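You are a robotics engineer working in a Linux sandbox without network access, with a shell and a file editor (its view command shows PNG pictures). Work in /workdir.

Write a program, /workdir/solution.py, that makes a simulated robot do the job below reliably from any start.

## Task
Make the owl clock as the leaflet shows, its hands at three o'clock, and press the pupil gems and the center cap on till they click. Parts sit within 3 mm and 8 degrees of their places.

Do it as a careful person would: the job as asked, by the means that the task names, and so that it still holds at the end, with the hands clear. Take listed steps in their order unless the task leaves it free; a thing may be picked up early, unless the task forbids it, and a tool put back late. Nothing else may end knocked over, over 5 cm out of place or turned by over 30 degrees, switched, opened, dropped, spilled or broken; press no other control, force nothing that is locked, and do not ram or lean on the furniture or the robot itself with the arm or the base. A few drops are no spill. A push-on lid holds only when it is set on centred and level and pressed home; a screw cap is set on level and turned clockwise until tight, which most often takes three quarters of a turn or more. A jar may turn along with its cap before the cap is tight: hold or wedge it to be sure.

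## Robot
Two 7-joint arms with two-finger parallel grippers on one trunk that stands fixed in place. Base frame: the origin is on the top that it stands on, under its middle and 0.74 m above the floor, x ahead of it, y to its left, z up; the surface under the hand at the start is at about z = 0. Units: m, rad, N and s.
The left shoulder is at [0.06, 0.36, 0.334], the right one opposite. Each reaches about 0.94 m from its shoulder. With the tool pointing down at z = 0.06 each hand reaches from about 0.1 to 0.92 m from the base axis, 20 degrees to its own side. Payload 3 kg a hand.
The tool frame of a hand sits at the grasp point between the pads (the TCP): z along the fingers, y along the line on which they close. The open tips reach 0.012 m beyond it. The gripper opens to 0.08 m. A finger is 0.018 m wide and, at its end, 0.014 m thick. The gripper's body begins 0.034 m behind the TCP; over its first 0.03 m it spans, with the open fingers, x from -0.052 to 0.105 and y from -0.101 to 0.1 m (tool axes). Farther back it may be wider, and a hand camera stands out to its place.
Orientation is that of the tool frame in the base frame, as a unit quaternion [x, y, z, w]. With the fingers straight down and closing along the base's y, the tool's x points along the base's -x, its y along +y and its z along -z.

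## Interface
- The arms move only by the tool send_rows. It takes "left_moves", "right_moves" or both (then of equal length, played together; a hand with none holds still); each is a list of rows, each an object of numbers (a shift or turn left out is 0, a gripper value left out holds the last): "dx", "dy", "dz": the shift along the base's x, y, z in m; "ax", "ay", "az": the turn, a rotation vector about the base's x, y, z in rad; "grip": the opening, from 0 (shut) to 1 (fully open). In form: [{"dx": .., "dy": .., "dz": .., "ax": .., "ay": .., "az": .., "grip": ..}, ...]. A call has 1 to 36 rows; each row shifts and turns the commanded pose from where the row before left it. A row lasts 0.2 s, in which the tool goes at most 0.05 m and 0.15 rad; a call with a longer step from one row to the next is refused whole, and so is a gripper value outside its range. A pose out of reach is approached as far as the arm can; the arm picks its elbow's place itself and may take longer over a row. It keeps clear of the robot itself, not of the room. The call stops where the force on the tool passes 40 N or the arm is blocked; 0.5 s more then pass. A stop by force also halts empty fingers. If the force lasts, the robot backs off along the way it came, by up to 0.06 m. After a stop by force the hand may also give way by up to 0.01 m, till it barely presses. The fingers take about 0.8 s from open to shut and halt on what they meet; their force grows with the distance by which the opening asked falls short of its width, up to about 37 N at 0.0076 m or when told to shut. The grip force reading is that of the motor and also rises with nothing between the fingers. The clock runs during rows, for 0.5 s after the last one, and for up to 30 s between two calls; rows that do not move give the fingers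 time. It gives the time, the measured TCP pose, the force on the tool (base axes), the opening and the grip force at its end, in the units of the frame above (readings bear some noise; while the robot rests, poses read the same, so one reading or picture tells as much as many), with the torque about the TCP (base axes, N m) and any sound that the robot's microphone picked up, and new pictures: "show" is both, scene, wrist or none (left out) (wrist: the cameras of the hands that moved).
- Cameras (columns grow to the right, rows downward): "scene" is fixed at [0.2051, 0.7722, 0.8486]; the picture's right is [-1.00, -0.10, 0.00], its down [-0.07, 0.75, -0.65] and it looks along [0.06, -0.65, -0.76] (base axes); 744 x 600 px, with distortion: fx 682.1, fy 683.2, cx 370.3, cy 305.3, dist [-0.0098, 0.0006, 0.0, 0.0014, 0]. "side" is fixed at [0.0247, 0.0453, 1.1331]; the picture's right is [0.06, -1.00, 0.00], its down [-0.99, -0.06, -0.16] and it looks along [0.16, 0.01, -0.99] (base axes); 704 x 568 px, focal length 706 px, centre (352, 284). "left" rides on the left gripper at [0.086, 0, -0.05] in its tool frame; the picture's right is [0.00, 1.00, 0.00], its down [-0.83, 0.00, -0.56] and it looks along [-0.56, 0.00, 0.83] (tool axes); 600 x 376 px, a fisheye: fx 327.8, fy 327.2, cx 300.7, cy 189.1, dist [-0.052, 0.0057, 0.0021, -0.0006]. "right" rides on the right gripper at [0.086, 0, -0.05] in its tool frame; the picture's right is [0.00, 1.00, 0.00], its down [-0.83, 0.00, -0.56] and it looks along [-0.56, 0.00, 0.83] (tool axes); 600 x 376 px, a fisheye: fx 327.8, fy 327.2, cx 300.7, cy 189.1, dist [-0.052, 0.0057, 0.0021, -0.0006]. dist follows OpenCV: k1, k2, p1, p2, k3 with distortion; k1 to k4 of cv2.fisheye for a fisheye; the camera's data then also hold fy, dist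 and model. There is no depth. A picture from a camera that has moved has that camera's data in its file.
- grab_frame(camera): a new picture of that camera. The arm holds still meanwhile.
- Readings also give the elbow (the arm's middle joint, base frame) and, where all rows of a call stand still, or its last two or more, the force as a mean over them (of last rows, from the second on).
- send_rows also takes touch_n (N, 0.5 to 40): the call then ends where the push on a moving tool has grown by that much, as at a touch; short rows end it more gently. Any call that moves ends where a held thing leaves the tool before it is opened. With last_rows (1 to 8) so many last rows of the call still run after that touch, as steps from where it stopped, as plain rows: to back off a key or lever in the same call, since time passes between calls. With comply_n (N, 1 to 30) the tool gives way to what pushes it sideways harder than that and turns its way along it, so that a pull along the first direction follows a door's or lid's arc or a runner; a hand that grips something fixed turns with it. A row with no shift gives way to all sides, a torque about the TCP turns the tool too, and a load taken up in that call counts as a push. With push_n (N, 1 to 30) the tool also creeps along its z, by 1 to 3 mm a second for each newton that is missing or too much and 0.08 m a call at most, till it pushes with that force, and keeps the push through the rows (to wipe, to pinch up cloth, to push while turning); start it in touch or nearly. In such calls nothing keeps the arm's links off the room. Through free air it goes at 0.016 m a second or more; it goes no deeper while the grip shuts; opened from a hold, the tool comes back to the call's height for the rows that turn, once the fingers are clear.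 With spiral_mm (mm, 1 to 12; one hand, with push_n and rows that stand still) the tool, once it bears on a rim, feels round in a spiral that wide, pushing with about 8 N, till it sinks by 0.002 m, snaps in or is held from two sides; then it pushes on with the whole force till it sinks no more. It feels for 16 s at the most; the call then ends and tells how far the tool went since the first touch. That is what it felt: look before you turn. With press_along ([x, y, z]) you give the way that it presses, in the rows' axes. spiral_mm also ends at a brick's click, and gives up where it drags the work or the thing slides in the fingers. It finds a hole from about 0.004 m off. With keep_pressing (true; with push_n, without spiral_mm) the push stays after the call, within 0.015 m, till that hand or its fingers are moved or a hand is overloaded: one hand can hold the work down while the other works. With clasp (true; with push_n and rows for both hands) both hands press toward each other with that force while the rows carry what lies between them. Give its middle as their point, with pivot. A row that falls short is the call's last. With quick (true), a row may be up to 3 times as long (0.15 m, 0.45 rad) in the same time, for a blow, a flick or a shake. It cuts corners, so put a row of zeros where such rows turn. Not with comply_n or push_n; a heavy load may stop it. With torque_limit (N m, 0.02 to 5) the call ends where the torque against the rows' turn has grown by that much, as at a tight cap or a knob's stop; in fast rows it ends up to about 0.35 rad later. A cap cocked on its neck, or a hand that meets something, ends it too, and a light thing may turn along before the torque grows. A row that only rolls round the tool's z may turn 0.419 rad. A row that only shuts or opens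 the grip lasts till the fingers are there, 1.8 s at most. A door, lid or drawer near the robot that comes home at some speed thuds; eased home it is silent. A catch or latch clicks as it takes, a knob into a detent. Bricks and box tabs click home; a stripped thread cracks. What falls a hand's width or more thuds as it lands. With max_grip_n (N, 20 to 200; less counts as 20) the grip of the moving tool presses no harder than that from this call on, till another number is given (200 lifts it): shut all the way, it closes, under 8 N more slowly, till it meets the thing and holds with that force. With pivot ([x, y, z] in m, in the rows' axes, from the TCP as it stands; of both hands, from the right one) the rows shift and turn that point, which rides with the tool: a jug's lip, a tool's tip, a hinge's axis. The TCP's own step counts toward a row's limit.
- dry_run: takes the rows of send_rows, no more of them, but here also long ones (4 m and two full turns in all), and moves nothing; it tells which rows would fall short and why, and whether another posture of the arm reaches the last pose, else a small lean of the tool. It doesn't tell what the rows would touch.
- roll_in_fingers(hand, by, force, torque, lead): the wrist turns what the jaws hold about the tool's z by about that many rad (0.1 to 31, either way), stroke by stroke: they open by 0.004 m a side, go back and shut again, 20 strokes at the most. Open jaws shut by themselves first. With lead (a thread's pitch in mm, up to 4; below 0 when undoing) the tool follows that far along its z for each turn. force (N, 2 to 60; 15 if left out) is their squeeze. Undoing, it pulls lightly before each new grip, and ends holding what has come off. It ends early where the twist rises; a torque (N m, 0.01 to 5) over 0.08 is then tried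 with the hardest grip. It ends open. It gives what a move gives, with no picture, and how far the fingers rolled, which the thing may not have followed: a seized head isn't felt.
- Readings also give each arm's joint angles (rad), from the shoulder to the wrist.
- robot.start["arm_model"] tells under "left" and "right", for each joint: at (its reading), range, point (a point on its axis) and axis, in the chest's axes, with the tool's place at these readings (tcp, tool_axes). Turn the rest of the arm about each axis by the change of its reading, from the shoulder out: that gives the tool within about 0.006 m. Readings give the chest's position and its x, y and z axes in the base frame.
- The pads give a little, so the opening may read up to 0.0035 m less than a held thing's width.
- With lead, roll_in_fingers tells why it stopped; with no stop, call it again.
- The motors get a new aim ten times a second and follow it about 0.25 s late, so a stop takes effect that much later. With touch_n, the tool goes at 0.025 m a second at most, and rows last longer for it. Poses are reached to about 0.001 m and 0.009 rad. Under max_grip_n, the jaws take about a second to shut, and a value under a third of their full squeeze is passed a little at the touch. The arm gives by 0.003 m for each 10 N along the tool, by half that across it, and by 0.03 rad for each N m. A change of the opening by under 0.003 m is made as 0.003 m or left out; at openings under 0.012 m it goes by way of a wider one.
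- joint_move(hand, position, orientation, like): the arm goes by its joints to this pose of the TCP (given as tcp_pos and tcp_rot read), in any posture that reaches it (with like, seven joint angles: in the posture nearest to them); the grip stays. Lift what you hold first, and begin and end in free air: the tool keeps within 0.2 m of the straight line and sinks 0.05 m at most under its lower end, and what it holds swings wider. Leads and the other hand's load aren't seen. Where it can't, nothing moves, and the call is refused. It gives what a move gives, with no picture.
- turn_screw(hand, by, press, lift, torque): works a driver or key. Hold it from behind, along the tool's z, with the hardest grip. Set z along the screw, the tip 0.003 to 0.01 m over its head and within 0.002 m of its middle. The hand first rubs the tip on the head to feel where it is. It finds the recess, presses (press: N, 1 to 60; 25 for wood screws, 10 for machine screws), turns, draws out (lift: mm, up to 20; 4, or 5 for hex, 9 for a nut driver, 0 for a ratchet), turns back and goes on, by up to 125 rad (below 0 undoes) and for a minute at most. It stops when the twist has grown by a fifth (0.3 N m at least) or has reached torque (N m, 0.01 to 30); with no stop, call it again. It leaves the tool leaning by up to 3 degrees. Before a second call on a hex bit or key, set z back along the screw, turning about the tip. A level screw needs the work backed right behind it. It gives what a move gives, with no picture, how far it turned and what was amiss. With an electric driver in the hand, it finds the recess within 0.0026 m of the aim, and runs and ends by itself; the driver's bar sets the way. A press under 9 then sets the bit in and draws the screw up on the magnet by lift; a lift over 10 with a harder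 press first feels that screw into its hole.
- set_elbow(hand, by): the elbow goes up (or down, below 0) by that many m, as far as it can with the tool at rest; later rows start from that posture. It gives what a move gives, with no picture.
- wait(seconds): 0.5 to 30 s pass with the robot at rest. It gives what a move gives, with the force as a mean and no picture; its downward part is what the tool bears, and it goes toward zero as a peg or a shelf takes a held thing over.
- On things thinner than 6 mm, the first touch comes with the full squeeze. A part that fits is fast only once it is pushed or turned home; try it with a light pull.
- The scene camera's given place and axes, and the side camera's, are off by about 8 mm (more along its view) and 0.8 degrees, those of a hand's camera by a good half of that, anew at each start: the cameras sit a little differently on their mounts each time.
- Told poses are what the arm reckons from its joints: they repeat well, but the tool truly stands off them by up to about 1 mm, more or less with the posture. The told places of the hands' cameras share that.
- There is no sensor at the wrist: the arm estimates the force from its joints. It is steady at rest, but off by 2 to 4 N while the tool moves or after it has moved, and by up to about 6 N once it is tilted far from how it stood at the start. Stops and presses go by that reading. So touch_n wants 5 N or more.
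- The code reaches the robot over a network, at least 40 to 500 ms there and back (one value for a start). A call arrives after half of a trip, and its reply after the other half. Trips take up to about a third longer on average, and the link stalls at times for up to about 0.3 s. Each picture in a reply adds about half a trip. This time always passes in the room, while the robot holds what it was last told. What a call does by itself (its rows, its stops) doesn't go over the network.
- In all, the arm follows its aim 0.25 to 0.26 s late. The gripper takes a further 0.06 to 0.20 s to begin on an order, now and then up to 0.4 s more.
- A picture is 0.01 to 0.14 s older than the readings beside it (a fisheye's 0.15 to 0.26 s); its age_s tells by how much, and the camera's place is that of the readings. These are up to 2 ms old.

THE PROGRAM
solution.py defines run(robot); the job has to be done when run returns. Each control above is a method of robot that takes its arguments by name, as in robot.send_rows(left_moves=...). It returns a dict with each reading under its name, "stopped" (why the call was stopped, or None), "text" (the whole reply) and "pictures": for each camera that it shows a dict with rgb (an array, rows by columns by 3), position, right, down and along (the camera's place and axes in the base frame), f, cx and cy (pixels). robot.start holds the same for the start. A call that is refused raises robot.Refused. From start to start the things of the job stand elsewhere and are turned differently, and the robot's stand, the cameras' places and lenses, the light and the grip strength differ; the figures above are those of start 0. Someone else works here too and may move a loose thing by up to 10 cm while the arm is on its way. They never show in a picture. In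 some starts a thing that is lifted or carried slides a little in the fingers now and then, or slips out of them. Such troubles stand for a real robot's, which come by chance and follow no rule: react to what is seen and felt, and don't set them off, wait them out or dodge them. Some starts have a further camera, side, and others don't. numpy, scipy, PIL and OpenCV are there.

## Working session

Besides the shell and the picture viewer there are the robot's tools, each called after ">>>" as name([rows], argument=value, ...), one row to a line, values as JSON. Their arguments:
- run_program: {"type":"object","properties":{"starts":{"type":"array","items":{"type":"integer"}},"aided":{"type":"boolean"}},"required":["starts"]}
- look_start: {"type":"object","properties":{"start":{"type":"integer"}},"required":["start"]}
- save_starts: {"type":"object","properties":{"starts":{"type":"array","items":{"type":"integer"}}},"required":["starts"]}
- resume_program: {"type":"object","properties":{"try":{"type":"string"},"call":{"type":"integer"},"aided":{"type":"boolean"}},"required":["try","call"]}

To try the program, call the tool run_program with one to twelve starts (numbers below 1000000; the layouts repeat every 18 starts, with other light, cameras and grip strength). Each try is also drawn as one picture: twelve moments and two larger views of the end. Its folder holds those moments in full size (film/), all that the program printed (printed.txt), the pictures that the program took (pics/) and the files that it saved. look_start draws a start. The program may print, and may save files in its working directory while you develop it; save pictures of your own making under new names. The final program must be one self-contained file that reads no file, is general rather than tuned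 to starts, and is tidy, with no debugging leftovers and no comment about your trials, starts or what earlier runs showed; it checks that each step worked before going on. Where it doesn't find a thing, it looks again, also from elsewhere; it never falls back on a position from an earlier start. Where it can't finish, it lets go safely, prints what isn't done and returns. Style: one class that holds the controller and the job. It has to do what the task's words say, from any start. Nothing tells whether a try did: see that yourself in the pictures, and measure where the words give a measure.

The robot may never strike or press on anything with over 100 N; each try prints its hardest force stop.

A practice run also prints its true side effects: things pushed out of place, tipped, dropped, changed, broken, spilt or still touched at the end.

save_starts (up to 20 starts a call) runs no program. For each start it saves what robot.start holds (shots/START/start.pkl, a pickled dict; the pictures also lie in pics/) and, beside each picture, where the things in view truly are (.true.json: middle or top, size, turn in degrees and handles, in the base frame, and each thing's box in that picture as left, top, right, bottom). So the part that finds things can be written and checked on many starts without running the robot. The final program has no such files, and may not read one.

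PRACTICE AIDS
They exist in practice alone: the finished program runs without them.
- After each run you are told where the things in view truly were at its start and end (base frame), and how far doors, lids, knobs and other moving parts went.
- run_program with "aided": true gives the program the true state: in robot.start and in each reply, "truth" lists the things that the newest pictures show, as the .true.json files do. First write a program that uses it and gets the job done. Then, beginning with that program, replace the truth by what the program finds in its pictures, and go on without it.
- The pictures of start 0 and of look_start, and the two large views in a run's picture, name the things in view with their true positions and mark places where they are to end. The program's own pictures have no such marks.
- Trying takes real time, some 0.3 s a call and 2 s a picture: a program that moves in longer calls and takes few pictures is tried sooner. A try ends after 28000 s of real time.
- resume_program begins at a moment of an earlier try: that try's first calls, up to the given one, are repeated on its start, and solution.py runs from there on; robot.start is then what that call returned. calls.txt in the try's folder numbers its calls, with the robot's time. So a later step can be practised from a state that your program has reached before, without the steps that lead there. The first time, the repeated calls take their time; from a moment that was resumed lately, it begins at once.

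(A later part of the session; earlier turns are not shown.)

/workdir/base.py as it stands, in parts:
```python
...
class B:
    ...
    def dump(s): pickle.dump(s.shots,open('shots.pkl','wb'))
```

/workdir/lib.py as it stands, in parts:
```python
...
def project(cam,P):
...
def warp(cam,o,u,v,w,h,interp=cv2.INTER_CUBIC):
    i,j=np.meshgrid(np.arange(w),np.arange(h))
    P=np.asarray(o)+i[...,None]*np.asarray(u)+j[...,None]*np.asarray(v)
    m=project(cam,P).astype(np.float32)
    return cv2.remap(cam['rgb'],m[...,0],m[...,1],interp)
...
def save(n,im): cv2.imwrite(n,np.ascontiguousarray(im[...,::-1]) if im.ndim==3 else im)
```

```bash
cd /workdir; ls runs/002_start0 runs/002_start0/pics | head -30; cut -c1-200 runs/002_start0/printed.txt | head -75; head -5 runs/002_start0/calls.txt | cut -c1-300
```

```text
runs/002_start0:
calls.txt
film
film.png
pics
printed.txt
shots.pkl
solution.py

runs/002_start0/pics:
000_left.json
000_left.png
000_right.json
000_right.png
000_scene.json
000_scene.png
000_side.json
000_side.png
005_left.json
005_left.png
007_left.json
007_left.png
009_left.json
009_left.png
012_left.json
012_left.png
016_left.json
016_left.png
018_left.json
018_left.png
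left go [0.35 0.2  0.3 ] err [-0.3  0.4 -0.2] rot None None [0.5, 1.9, -0.1] [0.278, -0.679, 0.225, 2.773, 0.161, 1.035, 0.372] 1.6
right go [ 0.35 -0.35  0.3 ] err [ 0.  -0.4 -0.3] rot None None [0.6, 0.3, 1.5] [0.024, -0.831, 0.007, 2.875, 0.007, 1.094, 0.026] 3.7
time_s: 3.7
left_tcp_pos: [0.3501, 0.2003, 0.3]
left_tcp_rot: [0.0, 1.0, 0.0, 0.0]
left_ft_force: [0.4, 2.0, -1.1]
left_wrist_torque: [0.01, -0.03, -0.17]
left_opening: 0.08
left_grasp_force: 0.0
left_joint angles: [0.278, -0.674, 0.223, 2.77, 0.161, 1.04, 0.37]
left_elbow: [-0.074, 0.379, 0.631]
right_tcp_pos: [0.35, -0.3504, 0.2997]
right_tcp_rot: [0.0, 1.0, 0.0, 0.002]
right_ft_force: [0.6, 0.3, 1.5]
right_wrist_torque: [0.08, 0.21, -0.07]
right_opening: 0.08
right_grasp_force: 0.1
right_joint angles: [0.024, -0.831, 0.007, 2.875, 0.007, 1.094, 0.026]
right_elbow: [-0.1179, -0.364, 0.608]
right joints allow a turn about the tool's z of: [2.618, -4.538]
chest position: [-0.0001, 0.0, 0.3341]
chest axes: [[1.0, -0.0002, 0.0], [0.0002, 1.0, 0.0], [0.0, 0.0, 1.0]]
left go [ 0.4883 -0.04    0.1254] err [-0.2 -0.3  0.4] rot [0.001 0.001 0.004] None [1.7, 1.6, -0.4] [0.361, 0.412, 0.389, 2.173, -0.707, 0.497, 1.325] 6.4
left go [0.4883 0.08   0.1254] err [-0.1  0.9 -0.1] rot [-0.004 -0.005 -0.   ] None [-0.2, 1.4, -0.2] [0.192, 0.237, 0.335, 2.456, -0.709, 0.307, 1.173] 8.7
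left go [0.5683 0.12   0.2554] err [-0.4  0.   0.1] rot [-0.002 -0.001  0.002] None [-0.3, 0.1, -1.6] [0.023, 0.052, 0.435, 2.29, -0.236, 0.59, 0.635] 11.2
left go [ 0.5883 -0.03    0.2654] err [ 0.5 -0.6  0.3] rot [ 0.008  0.003 -0.001] None [-0.3, 1.4, -1.2] [0.237, 0.34, 0.463, 1.881, -0.431, 0.806, 0.939] 13.5
taken
left go [0.35 0.1  0.25] err [0.4 0.5 0.6] rot [-0.01  -0.002 -0.004] None [1.9, 0.3, 0.0] [0.278, -0.408, 0.463, 2.686, 0.251, 0.833, 0.534] 16.6
left go [0.328  0.08   0.1772] err [-0.5 -0.3 -0.4] rot [ 0.006  0.001 -0.001] None [1.5, 1.6, 0.3] [0.281, -0.099, 0.463, 2.59, 0.312, 0.895, 0.511] 18.1
left go [0.296  0.08   0.1223] err [0.3 0.2 0.1] rot [0.    0.004 0.006] None [1.0, 1.6, -1.1] [0.309, -0.087, 0.592, 2.831, 0.136, 0.387, 0.778] 20.3
left go [0.3271 0.0821 0.1772] err [ 0.   0.1 -0.8] rot [-0.001 -0.002 -0.   ] None [2.1, 2.0, -1.9] [0.291, -0.195, 0.456, 2.724, 0.623, 0.703, 1.035] 23.2
left go [0.2972 0.0772 0.1223] err [-0.5 -0.1 -0.2] rot [ 0.003 -0.003 -0.003] None [1.5, 1.0, 0.5] [0.22, -0.084, 0.688, 2.824, 0.133, 0.386, 1.578] 25.3
left go [0.3249 0.083  0.1772] err [0.1 0.6 0.8] rot [-0.001  0.002  0.003] None [0.7, 1.1, -1.0] [0.337, -0.279, 0.529, 2.847, 0.866, 0.436, 1.691] 28.3
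left go [0.3001 0.076  0.1223] err [ 0.5 -0.1  0.2] rot [-0.006  0.003 -0.001] None [1.9, 0.9, -0.8] [-0.422, -0.241, 1.415, 2.789, 0.581, 0.452, 2.058] 30.7
left go [0.3271 0.0779 0.1772] err [ 0.2 -0.9 -1.4] rot [-0.006 -0.    -0.01 ] None [1.0, 0.1, -0.8] [-0.154, -0.093, 0.972, 2.539, 0.096, 0.953, -0.073] 35.8
left go [0.2972 0.0828 0.1223] err [0.2 0.7 0.6] rot [-0.004 -0.     0.005] None [0.9, 0.8, -0.3] [-0.054, -0.133, 0.986, 2.834, 0.298, 0.394, -0.143] 38.2
left go [0.3249 0.077  0.1772] err [-0.6 -0.2 -0.3] rot [ 0.002 -0.     0.001] None [1.2, -0.6, -0.4] [-0.091, -0.162, 0.993, 2.595, -0.082, 0.869, -0.658] 41.2
left go [0.3001 0.084  0.1223] err [-0.2 -0.5  0.7] rot [0.001 0.001 0.001] None [0.4, 0.8, 0.1] [0.03, -0.113, 0.881, 2.829, 0.229, 0.394, -0.904] 43.4
left go [0.35 0.1  0.2 ] err [ 0.4  0.6 -0.5] rot [-0.004  0.002  0.002] None [0.8, 0.0, -0.9] [-0.175, -0.407, 0.965, 2.714, 0.513, 0.735, 0.356] 47.3
left go [0.4142 0.08   0.081 ] err [ 0.3 -0.6  0.3] rot [ 0.008  0.004 -0.004] None [0.8, 0.3, 0.8] [-0.276, 0.394, 0.841, 2.506, -0.696, 0.471, 1.164] 49.4
left go [0.4223 0.08   0.0816] err [-0.5  0.9  0.3] rot [-0.004 -0.009 -0.001] None [1.5, 2.0, -1.0] [-0.405, 0.559, 0.956, 2.353, -0.44, 0.761, 0.899] 51.7
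left go [0.3142 0.08   0.081 ] err [ 0.8 -0.7 -1.4] rot [-0.004  0.     0.006] None [1.7, 1.3, -0.1] [-0.26, 0.229, 0.948, 2.749, -0.628, 0.312, 1.286] 54.5
left go [0.3223 0.08   0.0816] err [-0.3  0.1  1.3] rot [ 0.004 -0.001 -0.003] None [0.5, 0.8, -0.2] [-0.489, 0.426, 1.126, 2.616, -0.363, 0.618, 0.974] 57.5
left go [0.2542 0.08   0.081 ] err [-0.4  1.3 -0.4] rot [ 0.002  0.    -0.002] None [1.2, 0.9, -0.1] [-0.323, 0.117, 1.159, 2.883, -0.476, 0.237, 1.297] 59.6
left go [0.2623 0.08   0.0816] err [-0.3  0.  -0.1] rot [-0.004  0.003 -0.001] None [0.5, 0.5, -0.4] [-0.553, 0.38, 1.269, 2.756, -0.321, 0.524, 1.033] 61.7
left go [0.3242 0.15   0.081 ] err [ 0.  -0.4 -0.5] rot [-0.002  0.006  0.006] None [0.2, 0.0, -0.1] [-0.651, 0.119, 1.192, 2.889, -0.469, 0.237, 1.002] 64.0
left go [0.3323 0.15   0.0816] err [ 0.1  0.3 -0.2] rot [ 0.005 -0.003 -0.005] None [1.6, 0.8, -0.2] [-0.773, 0.358, 1.241, 2.721, -0.363, 0.607, 0.82] 66.3
left go [0.35 0.3  0.2 ] err [ 0.3 -1.2  0.4] rot [-0.006 -0.006  0.   ] None [1.2, 0.4, 0.3] [-2.155, 0.862, 2.183, 2.955, -0.845, 0.97, 0.803] 68.9
left go [0.3242 0.24   0.056 ] err [ 2.2  5.8 13.6] rot [0.    0.004 0.004] None [1.2, 1.2, -0.9] [-1.243, 0.044, 1.531, 3.033, -0.358, 0.119, 0.649] 71.1
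left go [0.4522 0.293  0.059 ] err [-0.2 -0.6  1. ] rot [ 0.002 -0.004  0.002] None [0.0, 1.4, -0.4] [-0.653, 0.307, 0.674, 2.67, -0.716, 0.295, 0.693] 74.7
left go [0.3 0.4 0.3] err [-0.2  1.6 -0.1] rot [ 0.004  0.004 -0.006] None [1.0, 1.3, -0.4] [-0.641, -1.141, 0.454, 2.955, 0.422, 1.312, -0.56] 79.1
right go [ 0.4746 -0.223   0.0739] err [-0.3  0.3 -0. ] rot [-0.     0.004 -0.004] None [-1.0, 1.0, 0.9] [0.14, 0.255, 0.162, 2.534, -0.023, 0.456, 0.323] 81.3
right go [ 0.4858 -0.223   0.0507] err [0.1 0.2 1.3] rot [ 0.002 -0.006  0.008] None [-0.1, 0.5, 0.8] [0.188, 0.325, 0.099, 2.553, -0.122, 0.258, 0.394] 83.1
right go [ 0.3906 -0.124   0.0739] err [ 0.6 -0.2 -0.6] rot [-0.002  0.    -0.004] None [-2.1, 1.5, 0.1] [0.335, 0.201, 0.257, 2.642, 0.012, 0.389, 0.581] 85.7
right go [ 0.4018 -0.124   0.0507] err [ 0.5  0.1 -0.2] rot [-0.002  0.006 -0.004] None [-1.3, 0.3, 1.4] [0.424, 0.283, 0.143, 2.644, -0.168, 0.229, 0.728] 87.4
right go [ 0.3376 -0.071   0.0739] err [-0.7 -0.2  0.6] rot [ 0.    -0.008  0.004] None [-1.6, 0.2, 0.1] [0.45, 0.187, 0.323, 2.674, 0.012, 0.358, 0.756] 89.3
right go [ 0.3488 -0.071   0.0507] err [ 0.2 -0.1 -0.5] rot [0.002 0.006 0.004] None [-0.4, -0.1, 1.5] [0.562, 0.272, 0.176, 2.669, -0.208, 0.211, 0.93] 91.0
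right go [ 0.2416 -0.159   0.0739] err [-0.2  0.5 -0.3] rot [-0.     0.    -0.008] None [-0.5, 1.2, 0.3] [-0.056, -0.094, 1.042, 3.03, 0.661, 0.269, 0.34] 94.2
right go [ 0.2528 -0.159   0.0507] err [-0.1 -0.7  0.4] rot [0.    0.    0.002] None [-1.0, 0.1, 0.0] [-0.672, -0.538, 1.909, 2.908, 1.504, 0.506, -0.206] 97.1
right go [ 0.2176 -0.051   0.0739] err [-0.5  0.6 -0.2] rot [-0.004 -0.002  0.   ] None [0.6, 0.1, 1.2] [-0.522, -0.545, 1.833, 2.74, 1.206, 0.668, 0.218] 99.2
right go [ 0.2288 -0.051   0.0507] err [ 0.6 -0.3 -0.2] rot [ 0.002 -0.002  0.002] None [-0.8, 0.7, 0.5] [-0.632, -0.62, 2.004, 2.714, 1.356, 0.569, 0.138] 101.0
right go [ 0.25 -0.05  0.15] err [-0.3 -0.4  0.3] rot [ 0.004 -0.002  0.   ] None [-1.7, 0.8, -0.9] [-0.201, -0.649, 1.396, 2.765, 0.993, 0.791, 0.33] 103.2
right go [ 0.2  -0.02  0.12] err [0.5 0.1 0.5] rot [-0.003 -0.003  0.006] None [-1.5, 1.0, 0.7] [-0.138, -0.295, 1.466, 2.789, 0.67, 0.478, -0.866] 106.6
right go [ 0.124  -0.0081  0.0665] err [-0.2 -1.  -0.6] rot [-0.    -0.003 -0.002] None [-1.5, 0.1, 0.4] [0.485, 0.199, 0.749, 2.808, -0.641, 0.23, 0.283] 109.0
1 1.6 s send_rows
2 3.7 s send_rows
3 6.4 s send_rows
4 6.9 s grab_frame
5 8.7 s send_rows
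```

```bash
cd /workdir; python3 -c "
from lib import *
S=pickle.load(open('runs/002_start0/shots.pkl','rb'))
print([(i,s['tag']) for i,s in enumerate(S)])
def sheet(ix,n,f=1.4,c=2):
    ims=[cv2.resize(S[i]['cam']['rgb'][::-1,::-1],None,fx=f,fy=f,interpolation=cv2.INTER_CUBIC) for i in ix]
    while len(ims)%c: ims.append(ims[0]*0)
    save(n,np.vstack([np.hstack(ims[c*r:c*r+c]) for r in range(len(ims)//c)]))
sheet([0,1,2,3],'/tmp/v/a.png')
sheet([4,5,14,16,18,20],'/tmp/v/b.png')
sheet([22,25,27,29,31,33,34,23],'/tmp/v/c.png',1.2)
"
```

```text
[(0, 'leaf'), (1, 'leaf'), (2, 'leaf'), (3, 'leaf'), (4, 'body'), (5, 'body'), (6, 'body'), (7, 'body'), (8, 'body'), (9, 'body'), (10, 'body'), (11, 'body'), (12, 'body'), (13, 'body'), (14, 'close'), (15, 'close'), (16, 'close'), (17, 'close'), (18, 'close'), (19, 'close'), (20, 'close'), (21, 'close'), (22, 'part'), (23, 'part'), (24, 'part'), (25, 'part'), (26, 'part'), (27, 'part'), (28, 'part'), (29, 'part'), (30, 'part'), (31, 'part'), (32, 'part'), (33, 'part'), (34, 'part')]
```

View /tmp/v/a.png

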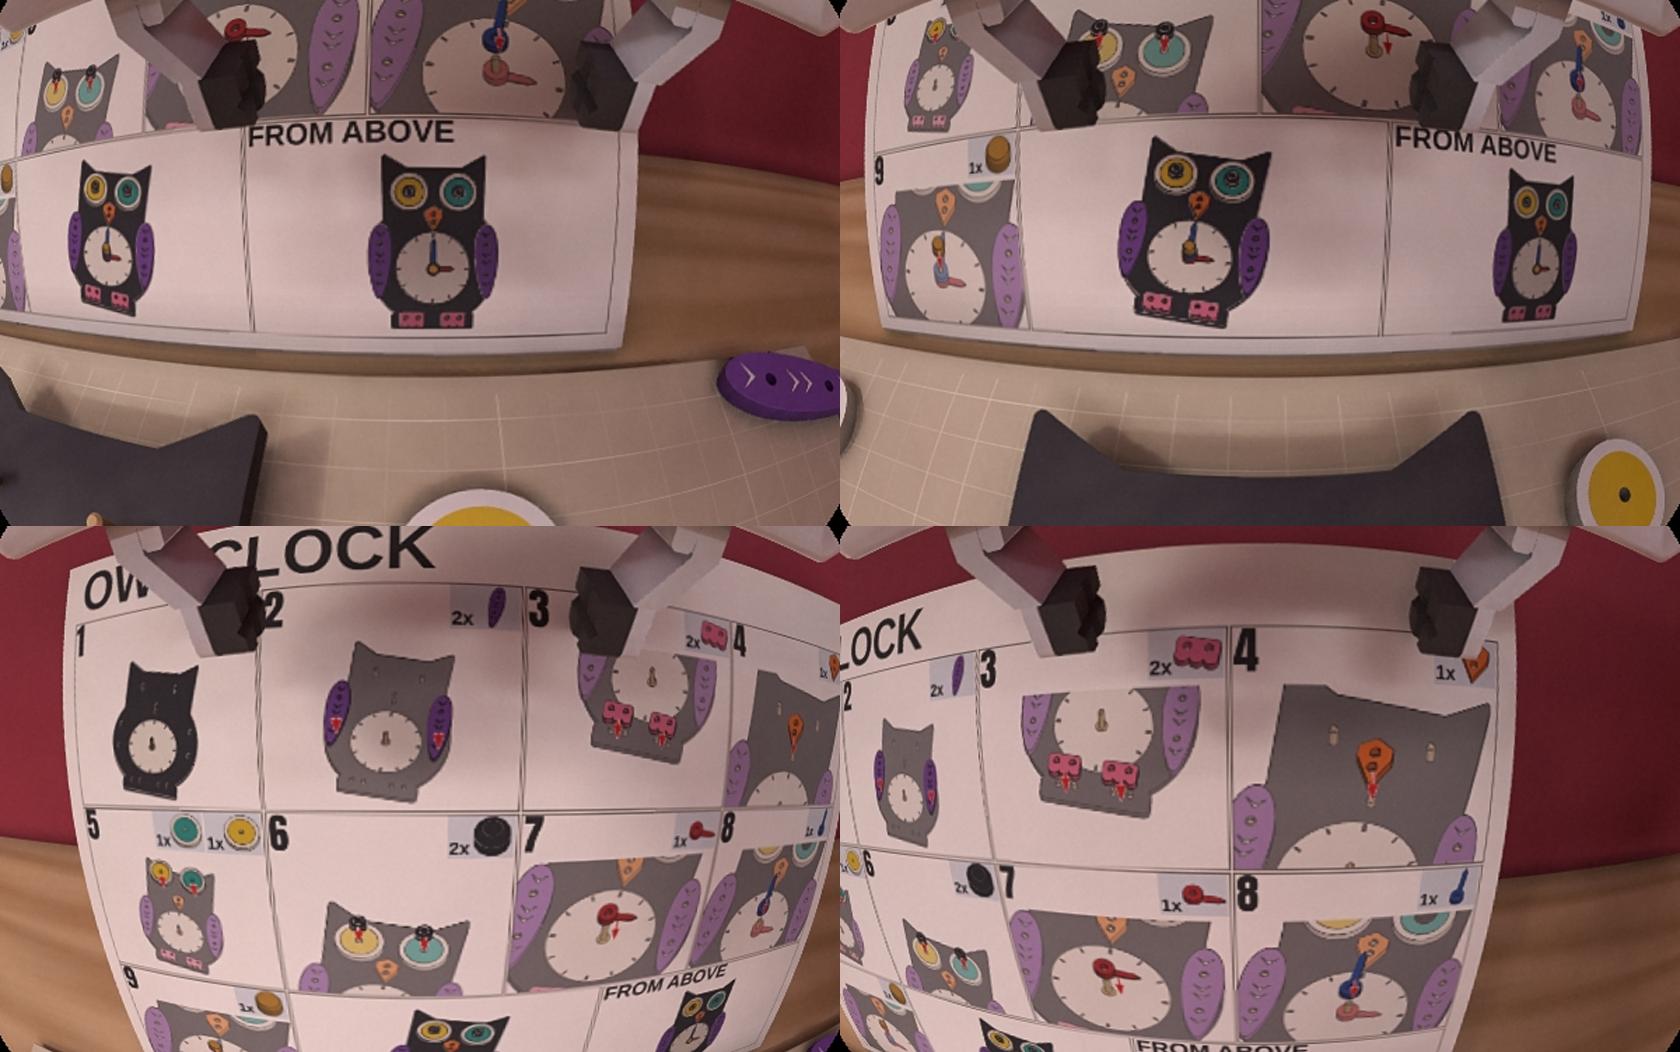

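View /tmp/v/b.png

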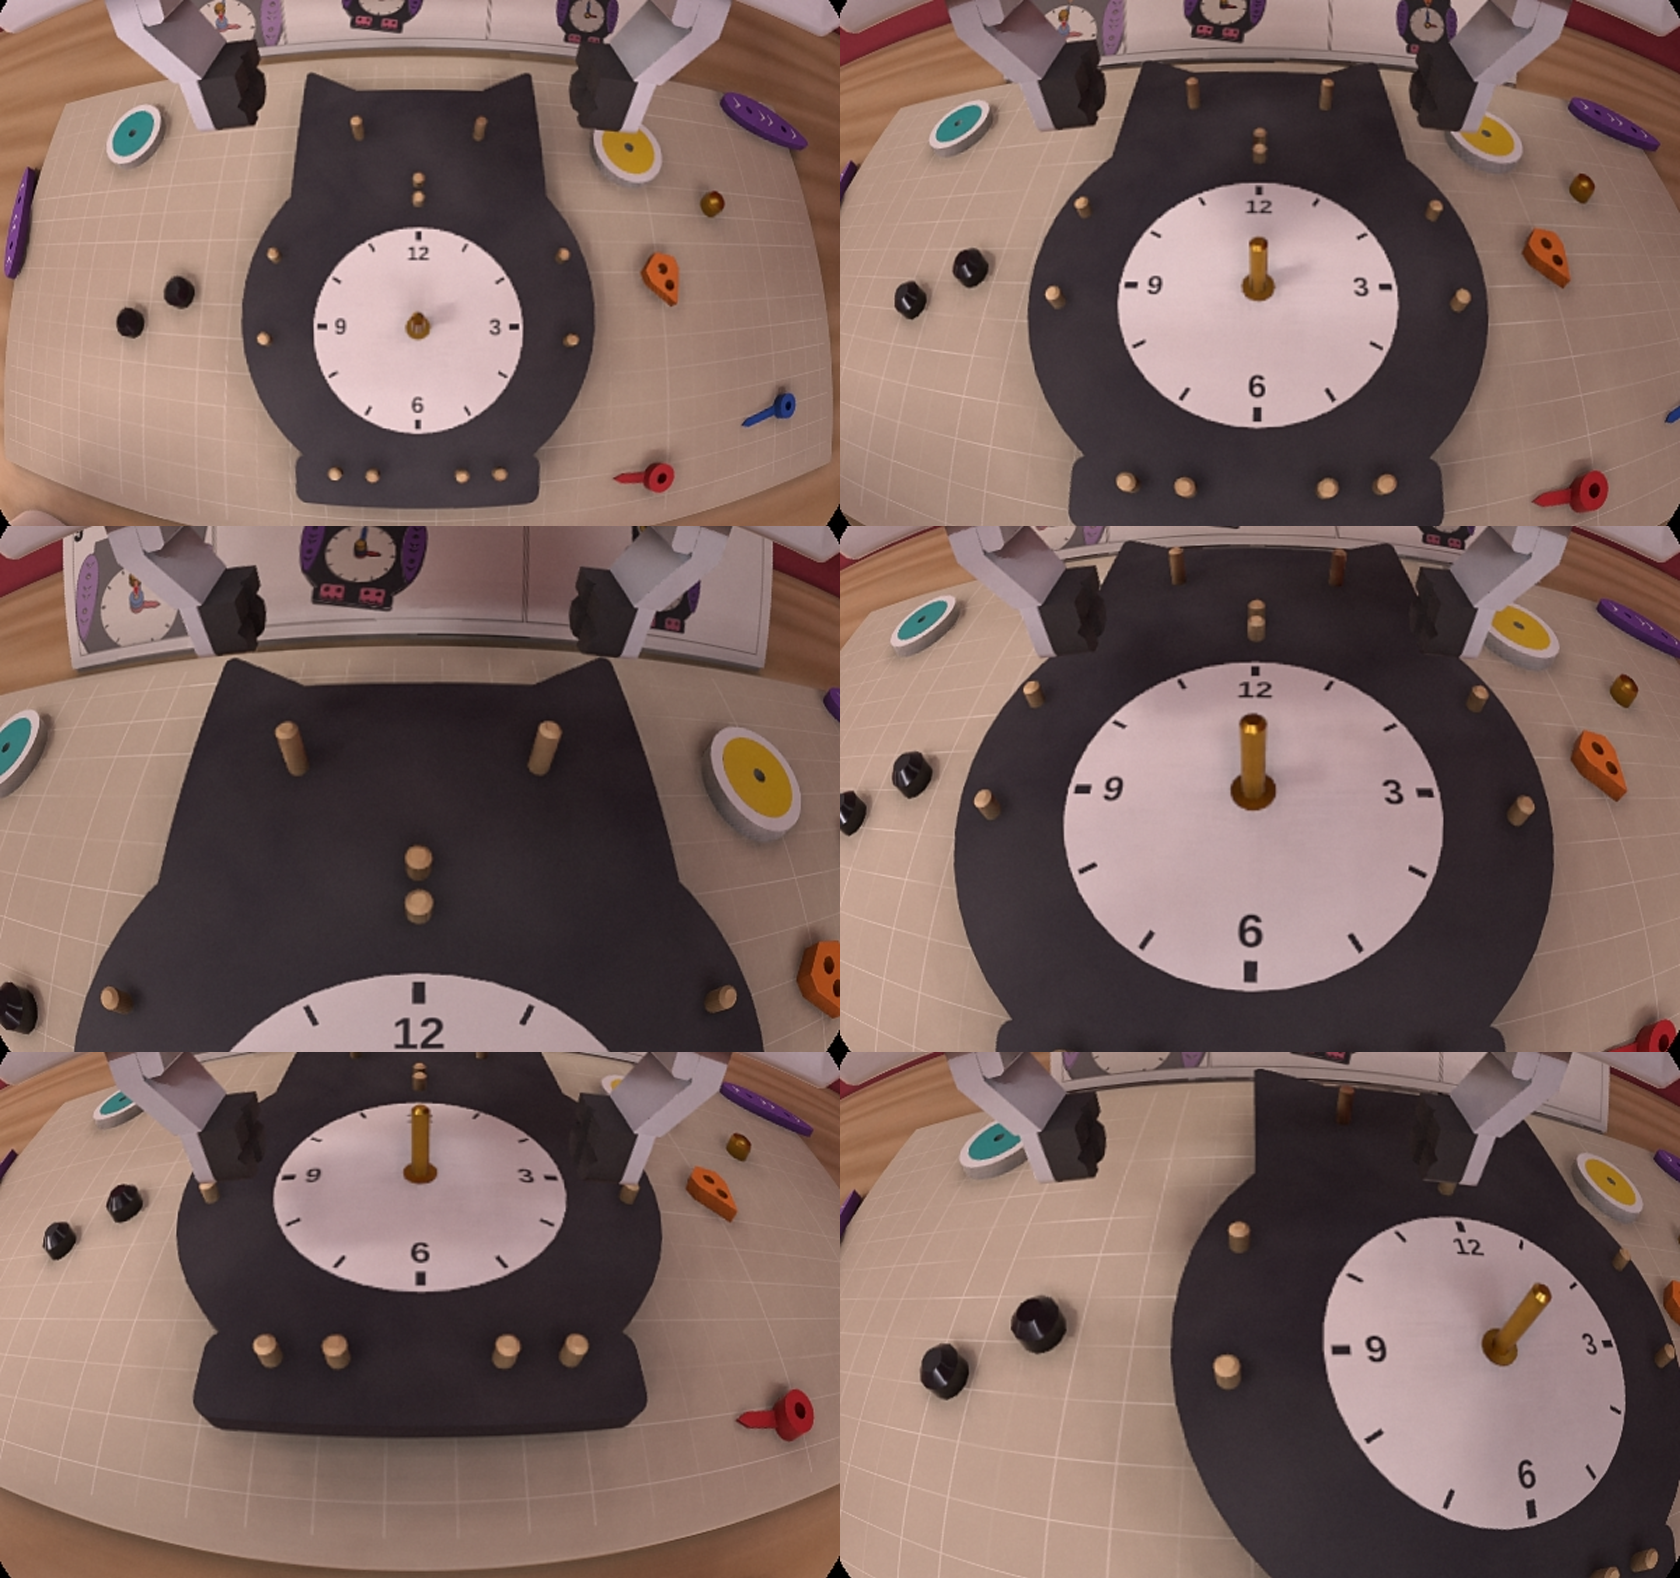

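View /tmp/v/c.png

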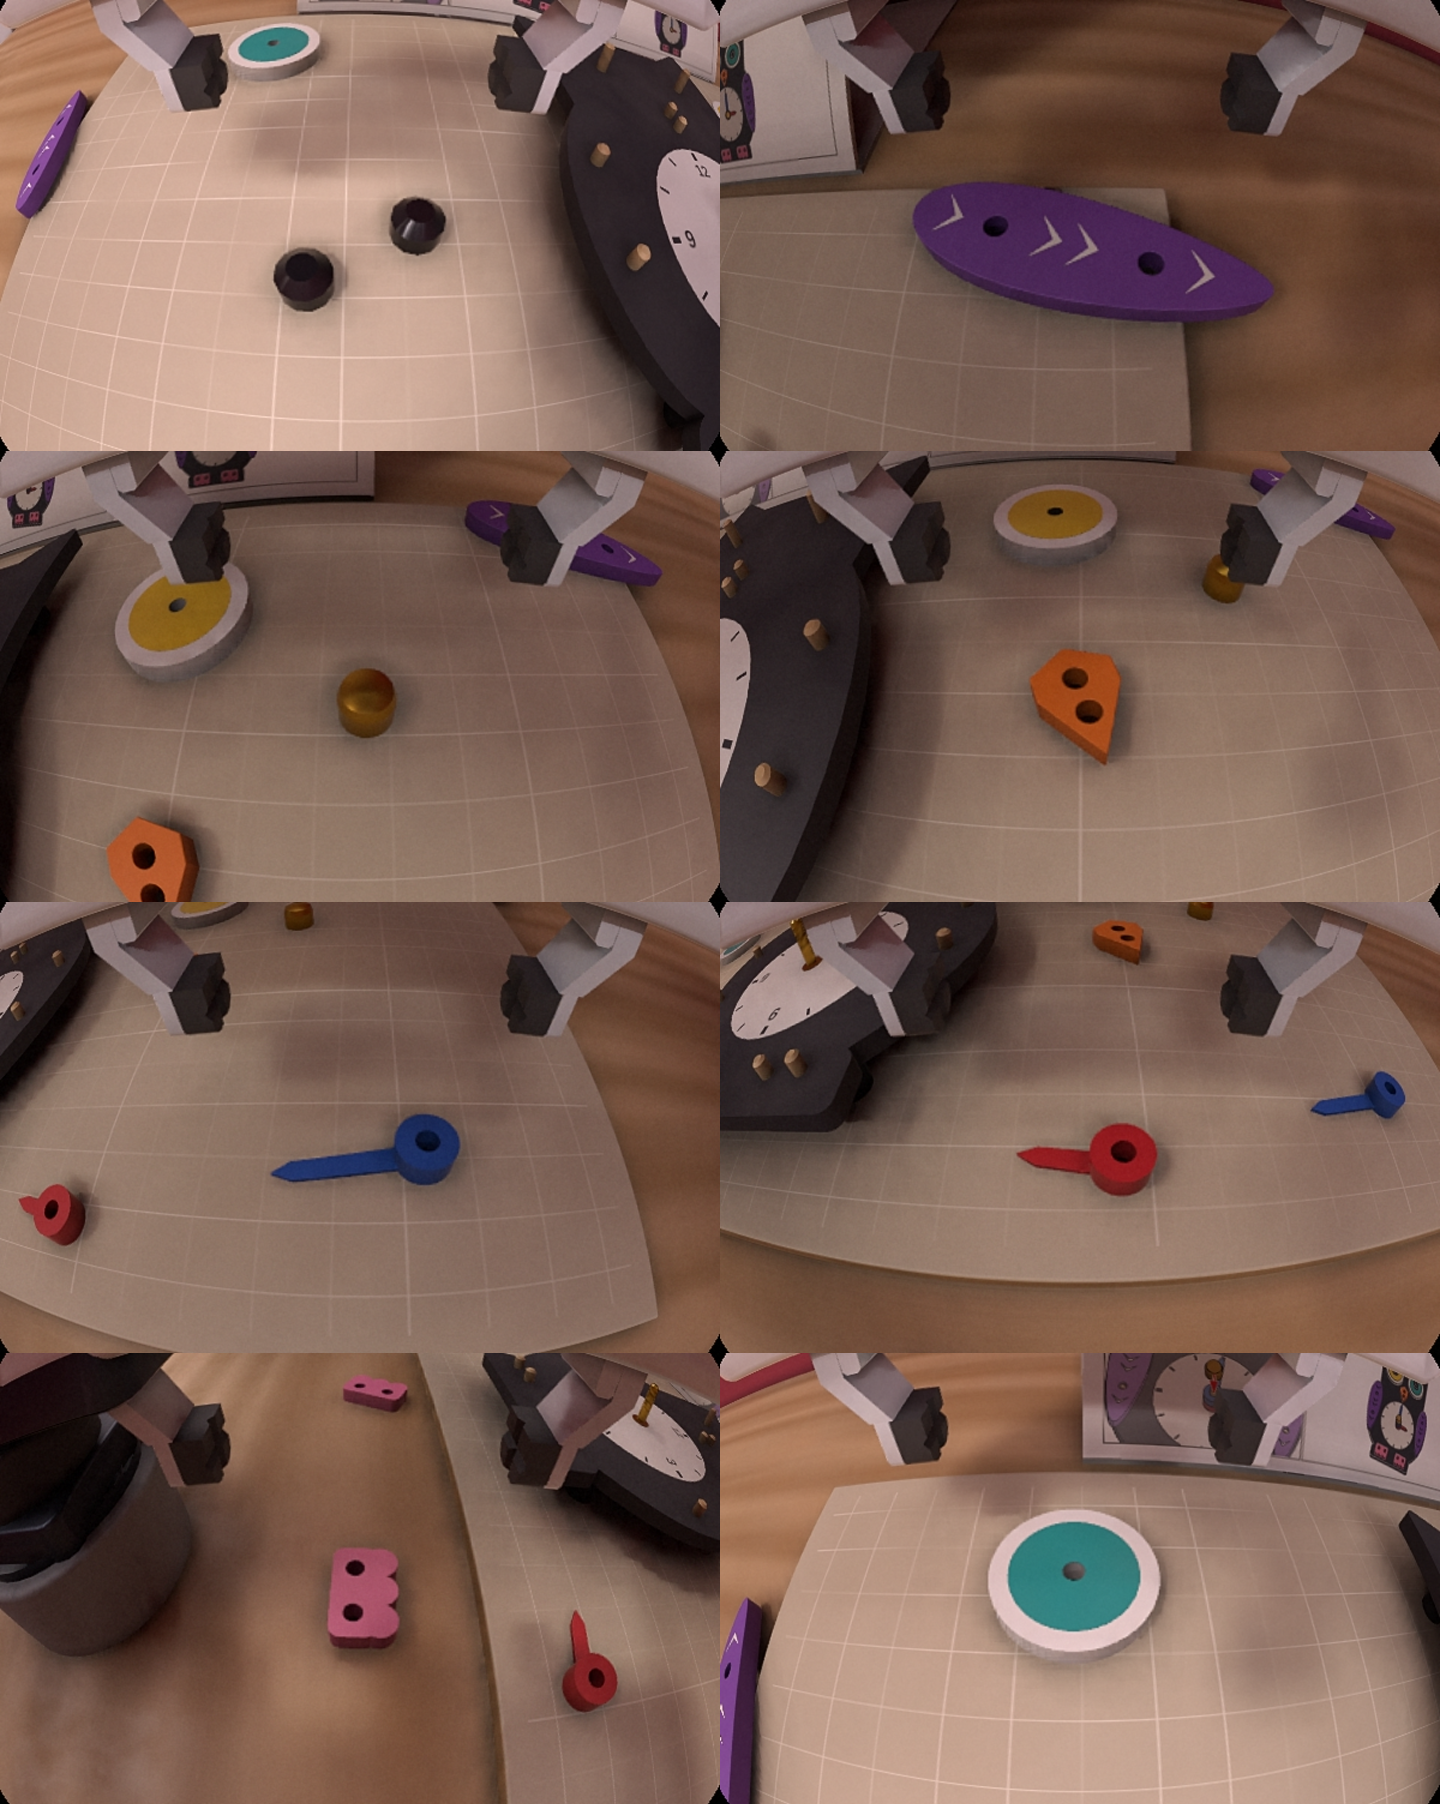

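```bash
cd /workdir; python3 -c "
from lib import *
S=pickle.load(open('runs/002_start0/shots.pkl','rb'))
a=S[0]['cam']['rgb'][::-1,::-1][100:245,250:370]
a=cv2.resize(a,None,fx=5,fy=5,interpolation=cv2.INTER_CUBIC)
px=0.0004
ims=[warp(S[i]['cam'],[0.47,0.18,0.036],[0,-px,0],[-px,0,0],500,725) for i in (4,8)]
save('/tmp/v/a.png',np.hstack([a]+ims))
"
```

```text
(no output)
```

View /tmp/v/a.png

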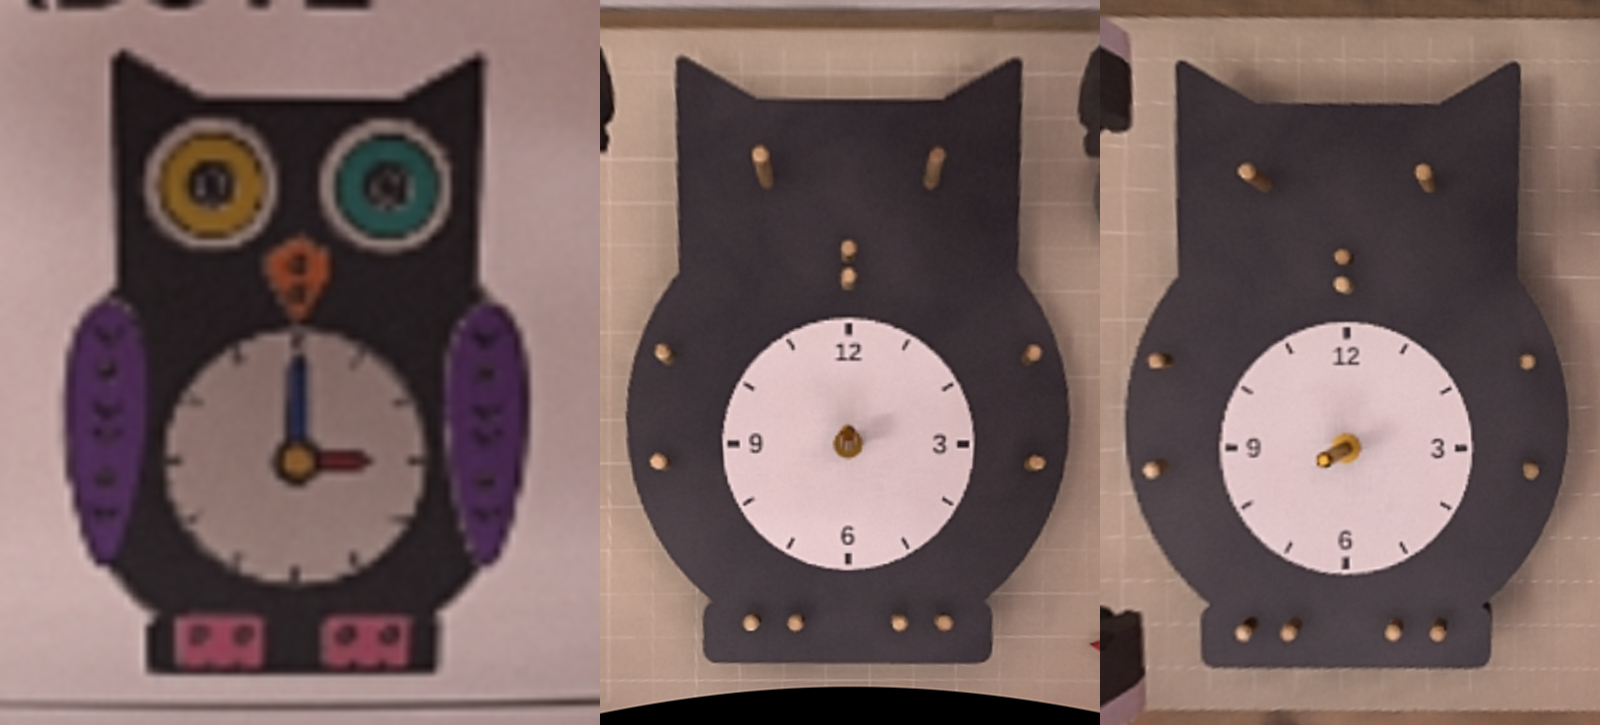

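```bash
cd /workdir
cat >> lib.py <<'E'
from scipy.spatial.transform import Rotation as Rot
def corrected(cam,x):
    M=np.array([cam['right'],cam['down'],cam['along']],float).T
    u,_,vt=np.linalg.svd(M);M=u@vt
    c=dict(cam); c['position']=np.asarray(cam['position'])+M@x[:3]
    M=M@Rot.from_rotvec(x[3:6]).as_matrix()
    c['right'],c['down'],c['along']=M.T
    return c
def rz(a): return Rot.from_rotvec([0,0,a]).as_matrix()
E
cat > /tmp/cal.py <<'E'
import sys; sys.path.insert(0,'/workdir')
from lib import *
from scipy.optimize import least_squares
S=pickle.load(open('runs/002_start0/shots.pkl','rb'))
V=[S[i]['cam'] for i in range(4,22)]
ang=np.arange(12)*np.pi/6
def ticks(r1=0.046,r2=0.046):
    r=np.where(np.arange(12)%3==0,r1,r2)
    return np.c_[r*np.cos(ang),r*np.sin(ang),0*r]
def detect(cam,c,yaw,win):
    out=[]
    px=0.0002
    # recentre on dial
    for k,t in enumerate(ticks()):
        R=rz(yaw+ang[k]); P=c+rz(yaw)@t
        n=int(win/px)+20
        im=warp(cam,P-R@[n*px,n*px,0],R[:,0]*px,R[:,1]*px,2*n+1,2*n+1).astype(np.float32).mean(2)
        T=np.ones((41,33),np.float32); 
        w=5 if k%3==0 else 2
        T[20-w:21+w,16-11:17+11]=0; T=cv2.GaussianBlur(T,(0,0),2)
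        m=cv2.matchTemplate(im,T,cv2.TM_CCOEFF_NORMED)
        _,v,_,(i,j)=cv2.minMaxLoc(m)
        if v<0.75 or i in(0,m.shape[1]-1) or j in (0,m.shape[0]-1): continue
        di=0.5*(m[j,i-1]-m[j,i+1])/(m[j,i-1]-2*v+m[j,i+1]); dj=0.5*(m[j-1,i]-m[j+1,i])/(m[j-1,i]-2*v+m[j+1,i])
        Q=P+R@[(i+di+16-n)*px,(j+dj+20-n)*px,0]
        uv=project(cam,Q)
        if 5<uv[0]<595 and 5<uv[1]<370: out.append((k,uv))
    return out
x=np.r_[np.zeros(6),0.293,0.08,0.036,0,0.046,0.046]
for it,win in enumerate([0.005,0.003,0.002]):
    obs=[detect(corrected(v,x),x[6:9],x[9],win) for v in V]
    def res(x,sep=False):
        T=x[6:9]+ticks(x[10],x[11])@rz(x[9]).T
        r=[(project(corrected(v,x),T[[k for k,_ in o]])-np.array([u for _,u in o])).ravel() if o else np.zeros(0) for v,o in zip(V,obs)]
        return r if sep else np.concatenate(r)
    s=least_squares(res,x,loss='soft_l1',x_scale=0.001); x=s.x
    print([len(o) for o in obs]); print(np.round(x*1e3,2),np.std(s.fun))
print(np.round(np.sqrt(np.diag(np.linalg.inv(s.jac.T@s.jac)))*1e3*np.std(s.fun),3))
# per view offsets
T=x[6:9]+ticks(x[10],x[11])@rz(x[9]).T
for v,o in zip(V,obs):
    if len(o)<5: continue
    c=corrected(v,x)
    f=lambda d:(project(c,T[[k for k,_ in o]]+d)-np.array([u for _,u in o])).ravel()
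    q=least_squares(f,np.zeros(3),x_scale=1e-3)
    print(len(o),np.round(q.x*1e3,2),np.round(np.std(q.fun),2))
np.save('/tmp/x0.npy',x)
E
python3 /tmp/cal.py
```

```text
[12, 12, 12, 12, 12, 12, 12, 12, 12, 12, 3, 3, 12, 12, 6, 8, 4, 5]
[-5.9000e-01 -1.7600e+00 -6.5400e+00 -7.0000e-01  3.4000e-01 -1.7100e+00
  2.9043e+02  8.0540e+01  3.4060e+01 -8.0000e-02  4.7530e+01  4.7510e+01] 0.2942364230220603
[12, 12, 12, 12, 12, 12, 12, 12, 12, 12, 3, 4, 12, 12, 11, 11, 12, 12]
[-4.8000e-01 -1.7000e+00 -6.7300e+00 -3.7000e-01 -3.1000e-01 -2.0900e+00
  2.9042e+02  8.0560e+01  3.4060e+01 -6.0000e-02  4.7550e+01  4.7540e+01] 0.32086355377527176
[12, 12, 12, 12, 12, 12, 12, 12, 12, 12, 3, 5, 12, 12, 11, 11, 12, 12]
[-4.9000e-01 -1.7500e+00 -6.7100e+00 -5.4000e-01 -2.3000e-01 -2.2500e+00
  2.9041e+02  8.0550e+01  3.4020e+01  6.0000e-02  4.7550e+01  4.7550e+01] 0.32702259444104415
[0.063 0.098 0.102 0.37  0.329 0.309 0.023 0.023 0.104 0.376 0.027 0.021]
12 [-0.18 -0.29  0.28] 0.09
12 [-0.11 -0.15  0.18] 0.11
12 [-0.27  0.02  0.22] 0.09
12 [ 0.03 -0.29  0.05] 0.08
12 [-0.05 -0.2   0.43] 0.1
12 [ 0.33 -0.15  0.38] 0.11
12 [ 0.04 -0.06 -0.3 ] 0.09
12 [0.03 0.04 0.04] 0.09
12 [-0.25 -0.03 -0.07] 0.13
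12 [ 0.01 -0.04  0.4 ] 0.12
5 [0.36 0.02 0.43] 0.43
12 [ 0.   -0.01 -0.02] 0.11
12 [0.07 0.3  0.04] 0.09
11 [ 0.21  0.03 -0.02] 0.14
11 [0.   0.14 0.03] 0.14
12 [ 0.09 -0.24 -0.31] 0.11
12 [ 0.01  0.08 -0.52] 0.12
```

```bash
cd /workdir; cat >> /tmp/cal.py <<'E'
C=[]
for v,o in zip(V,obs):
    c=corrected(v,x)
    if len(o)>=10:
        f=lambda d:(project(c,T[[k for k,_ in o]]+d)-np.array([u for _,u in o])).ravel()
        q=least_squares(f,np.zeros(3),x_scale=1e-3); c['position']=c['position']-q.x
    c['position']=c['position']-x[6:9]
    c['n']=len(o)
    C.append(c)
pickle.dump(C,open('/tmp/bodycams.pkl','wb'))
E
python3 /tmp/cal.py >/dev/null; cat > /tmp/peg.py <<'E'
import sys; sys.path.insert(0,'/workdir')
from lib import *
C=pickle.load(open('/tmp/bodycams.pkl','rb'))
px=0.0001
pegs=[(0.102,0.034,0.018),(0.075,0,0.009),(0.064,0,0.009),(0.035,0.073,0.009),(-0.008,0.075,0.009),(-0.073,0.038,0.009),(-0.073,0.020,0.009),(0,0,0.028)]
rows=[]
for (x,y,h) in pegs:
  r=[]
  for ci in [3,9,10,12,14,16,17]:
    c=C[ci]
    d=np.array([x,y,0])-c['position']; d[2]=0; d/=np.linalg.norm(d); u=np.array([d[1],-d[0],0])
    # vertical billboard through the peg axis
    uv=project(c,[x,y,h/2])
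    im=warp(c,np.array([x,y,h+0.006])-u*0.008,u*px,[0,0,-px],160,int((h+0.011)/px) if h>0.01 else 200)
    im=cv2.convertScaleAbs(im,alpha=1.5)
    for z in np.arange(0,h+0.005,0.005): j=int(round((h+0.006-z)/px)); im[j,:12]=[0,255,0]
    im[:10,80]=[0,255,0];im[-10:,80]=[0,255,0]
    r.append(im)
  rows.append(np.hstack(r))
save('/tmp/v/a.png',np.vstack([rows[i] for i in (0,4,5,7)]))
# plane sweep for tops
for (x,y,h) in pegs+[(a,-b,h) for a,b,h in pegs if b]:
    best=[]
    for z in np.arange(h-0.005,h+0.005,0.00025):
        ims=[]
        for c in C:
            uv=project(c,[x,y,z])
            if c['n']>=10 and 10<uv[0]<590 and 10<uv[1]<275:
                g=warp(c,[x-0.005,y-0.005,z],[px*2,0,0],[0,px*2,0],51,51).astype(np.float32).mean(2); ims.append((g-g.min())/(g.max()-g.min()))
        m=np.min(ims,0); best.append((cv2.GaussianBlur(m,(0,0),6).max(),z,m,len(ims)))
    v,z,m,n=max(best,key=lambda b:b[0])
    k=m>0.6*m.max(); j,i=np.nonzero(k)
    print(np.round([(x-0.005+i.mean()*2*px)*1e3,(y-0.005+j.mean()*2*px)*1e3,z*1e3,2*np.sqrt(k.sum()/np.pi)*0.2],2),n)
E
python3 /tmp/peg.py
```

```text
[106.59  33.87  16.75   1.91] 6
[77.74  0.23  7.    4.85] 9
[66.66  0.14  7.5   4.46] 10
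[35.65 75.33  6.5   4.54] 11
[-8.48 76.6   6.75  5.08] 12
[-73.65  39.28   6.75   4.82] 13
[-73.4   21.05   7.25   4.41] 12
[ 4.27  0.04 33.    3.2 ] 14
[106.59 -33.32  16.5    1.99] 6
[ 35.53 -74.7    6.75   4.89] 11
[ -8.54 -76.03   6.5    4.91] 11
[-73.46 -38.64   7.     4.51] 15
[-73.54 -20.58   7.     4.46] 13
```

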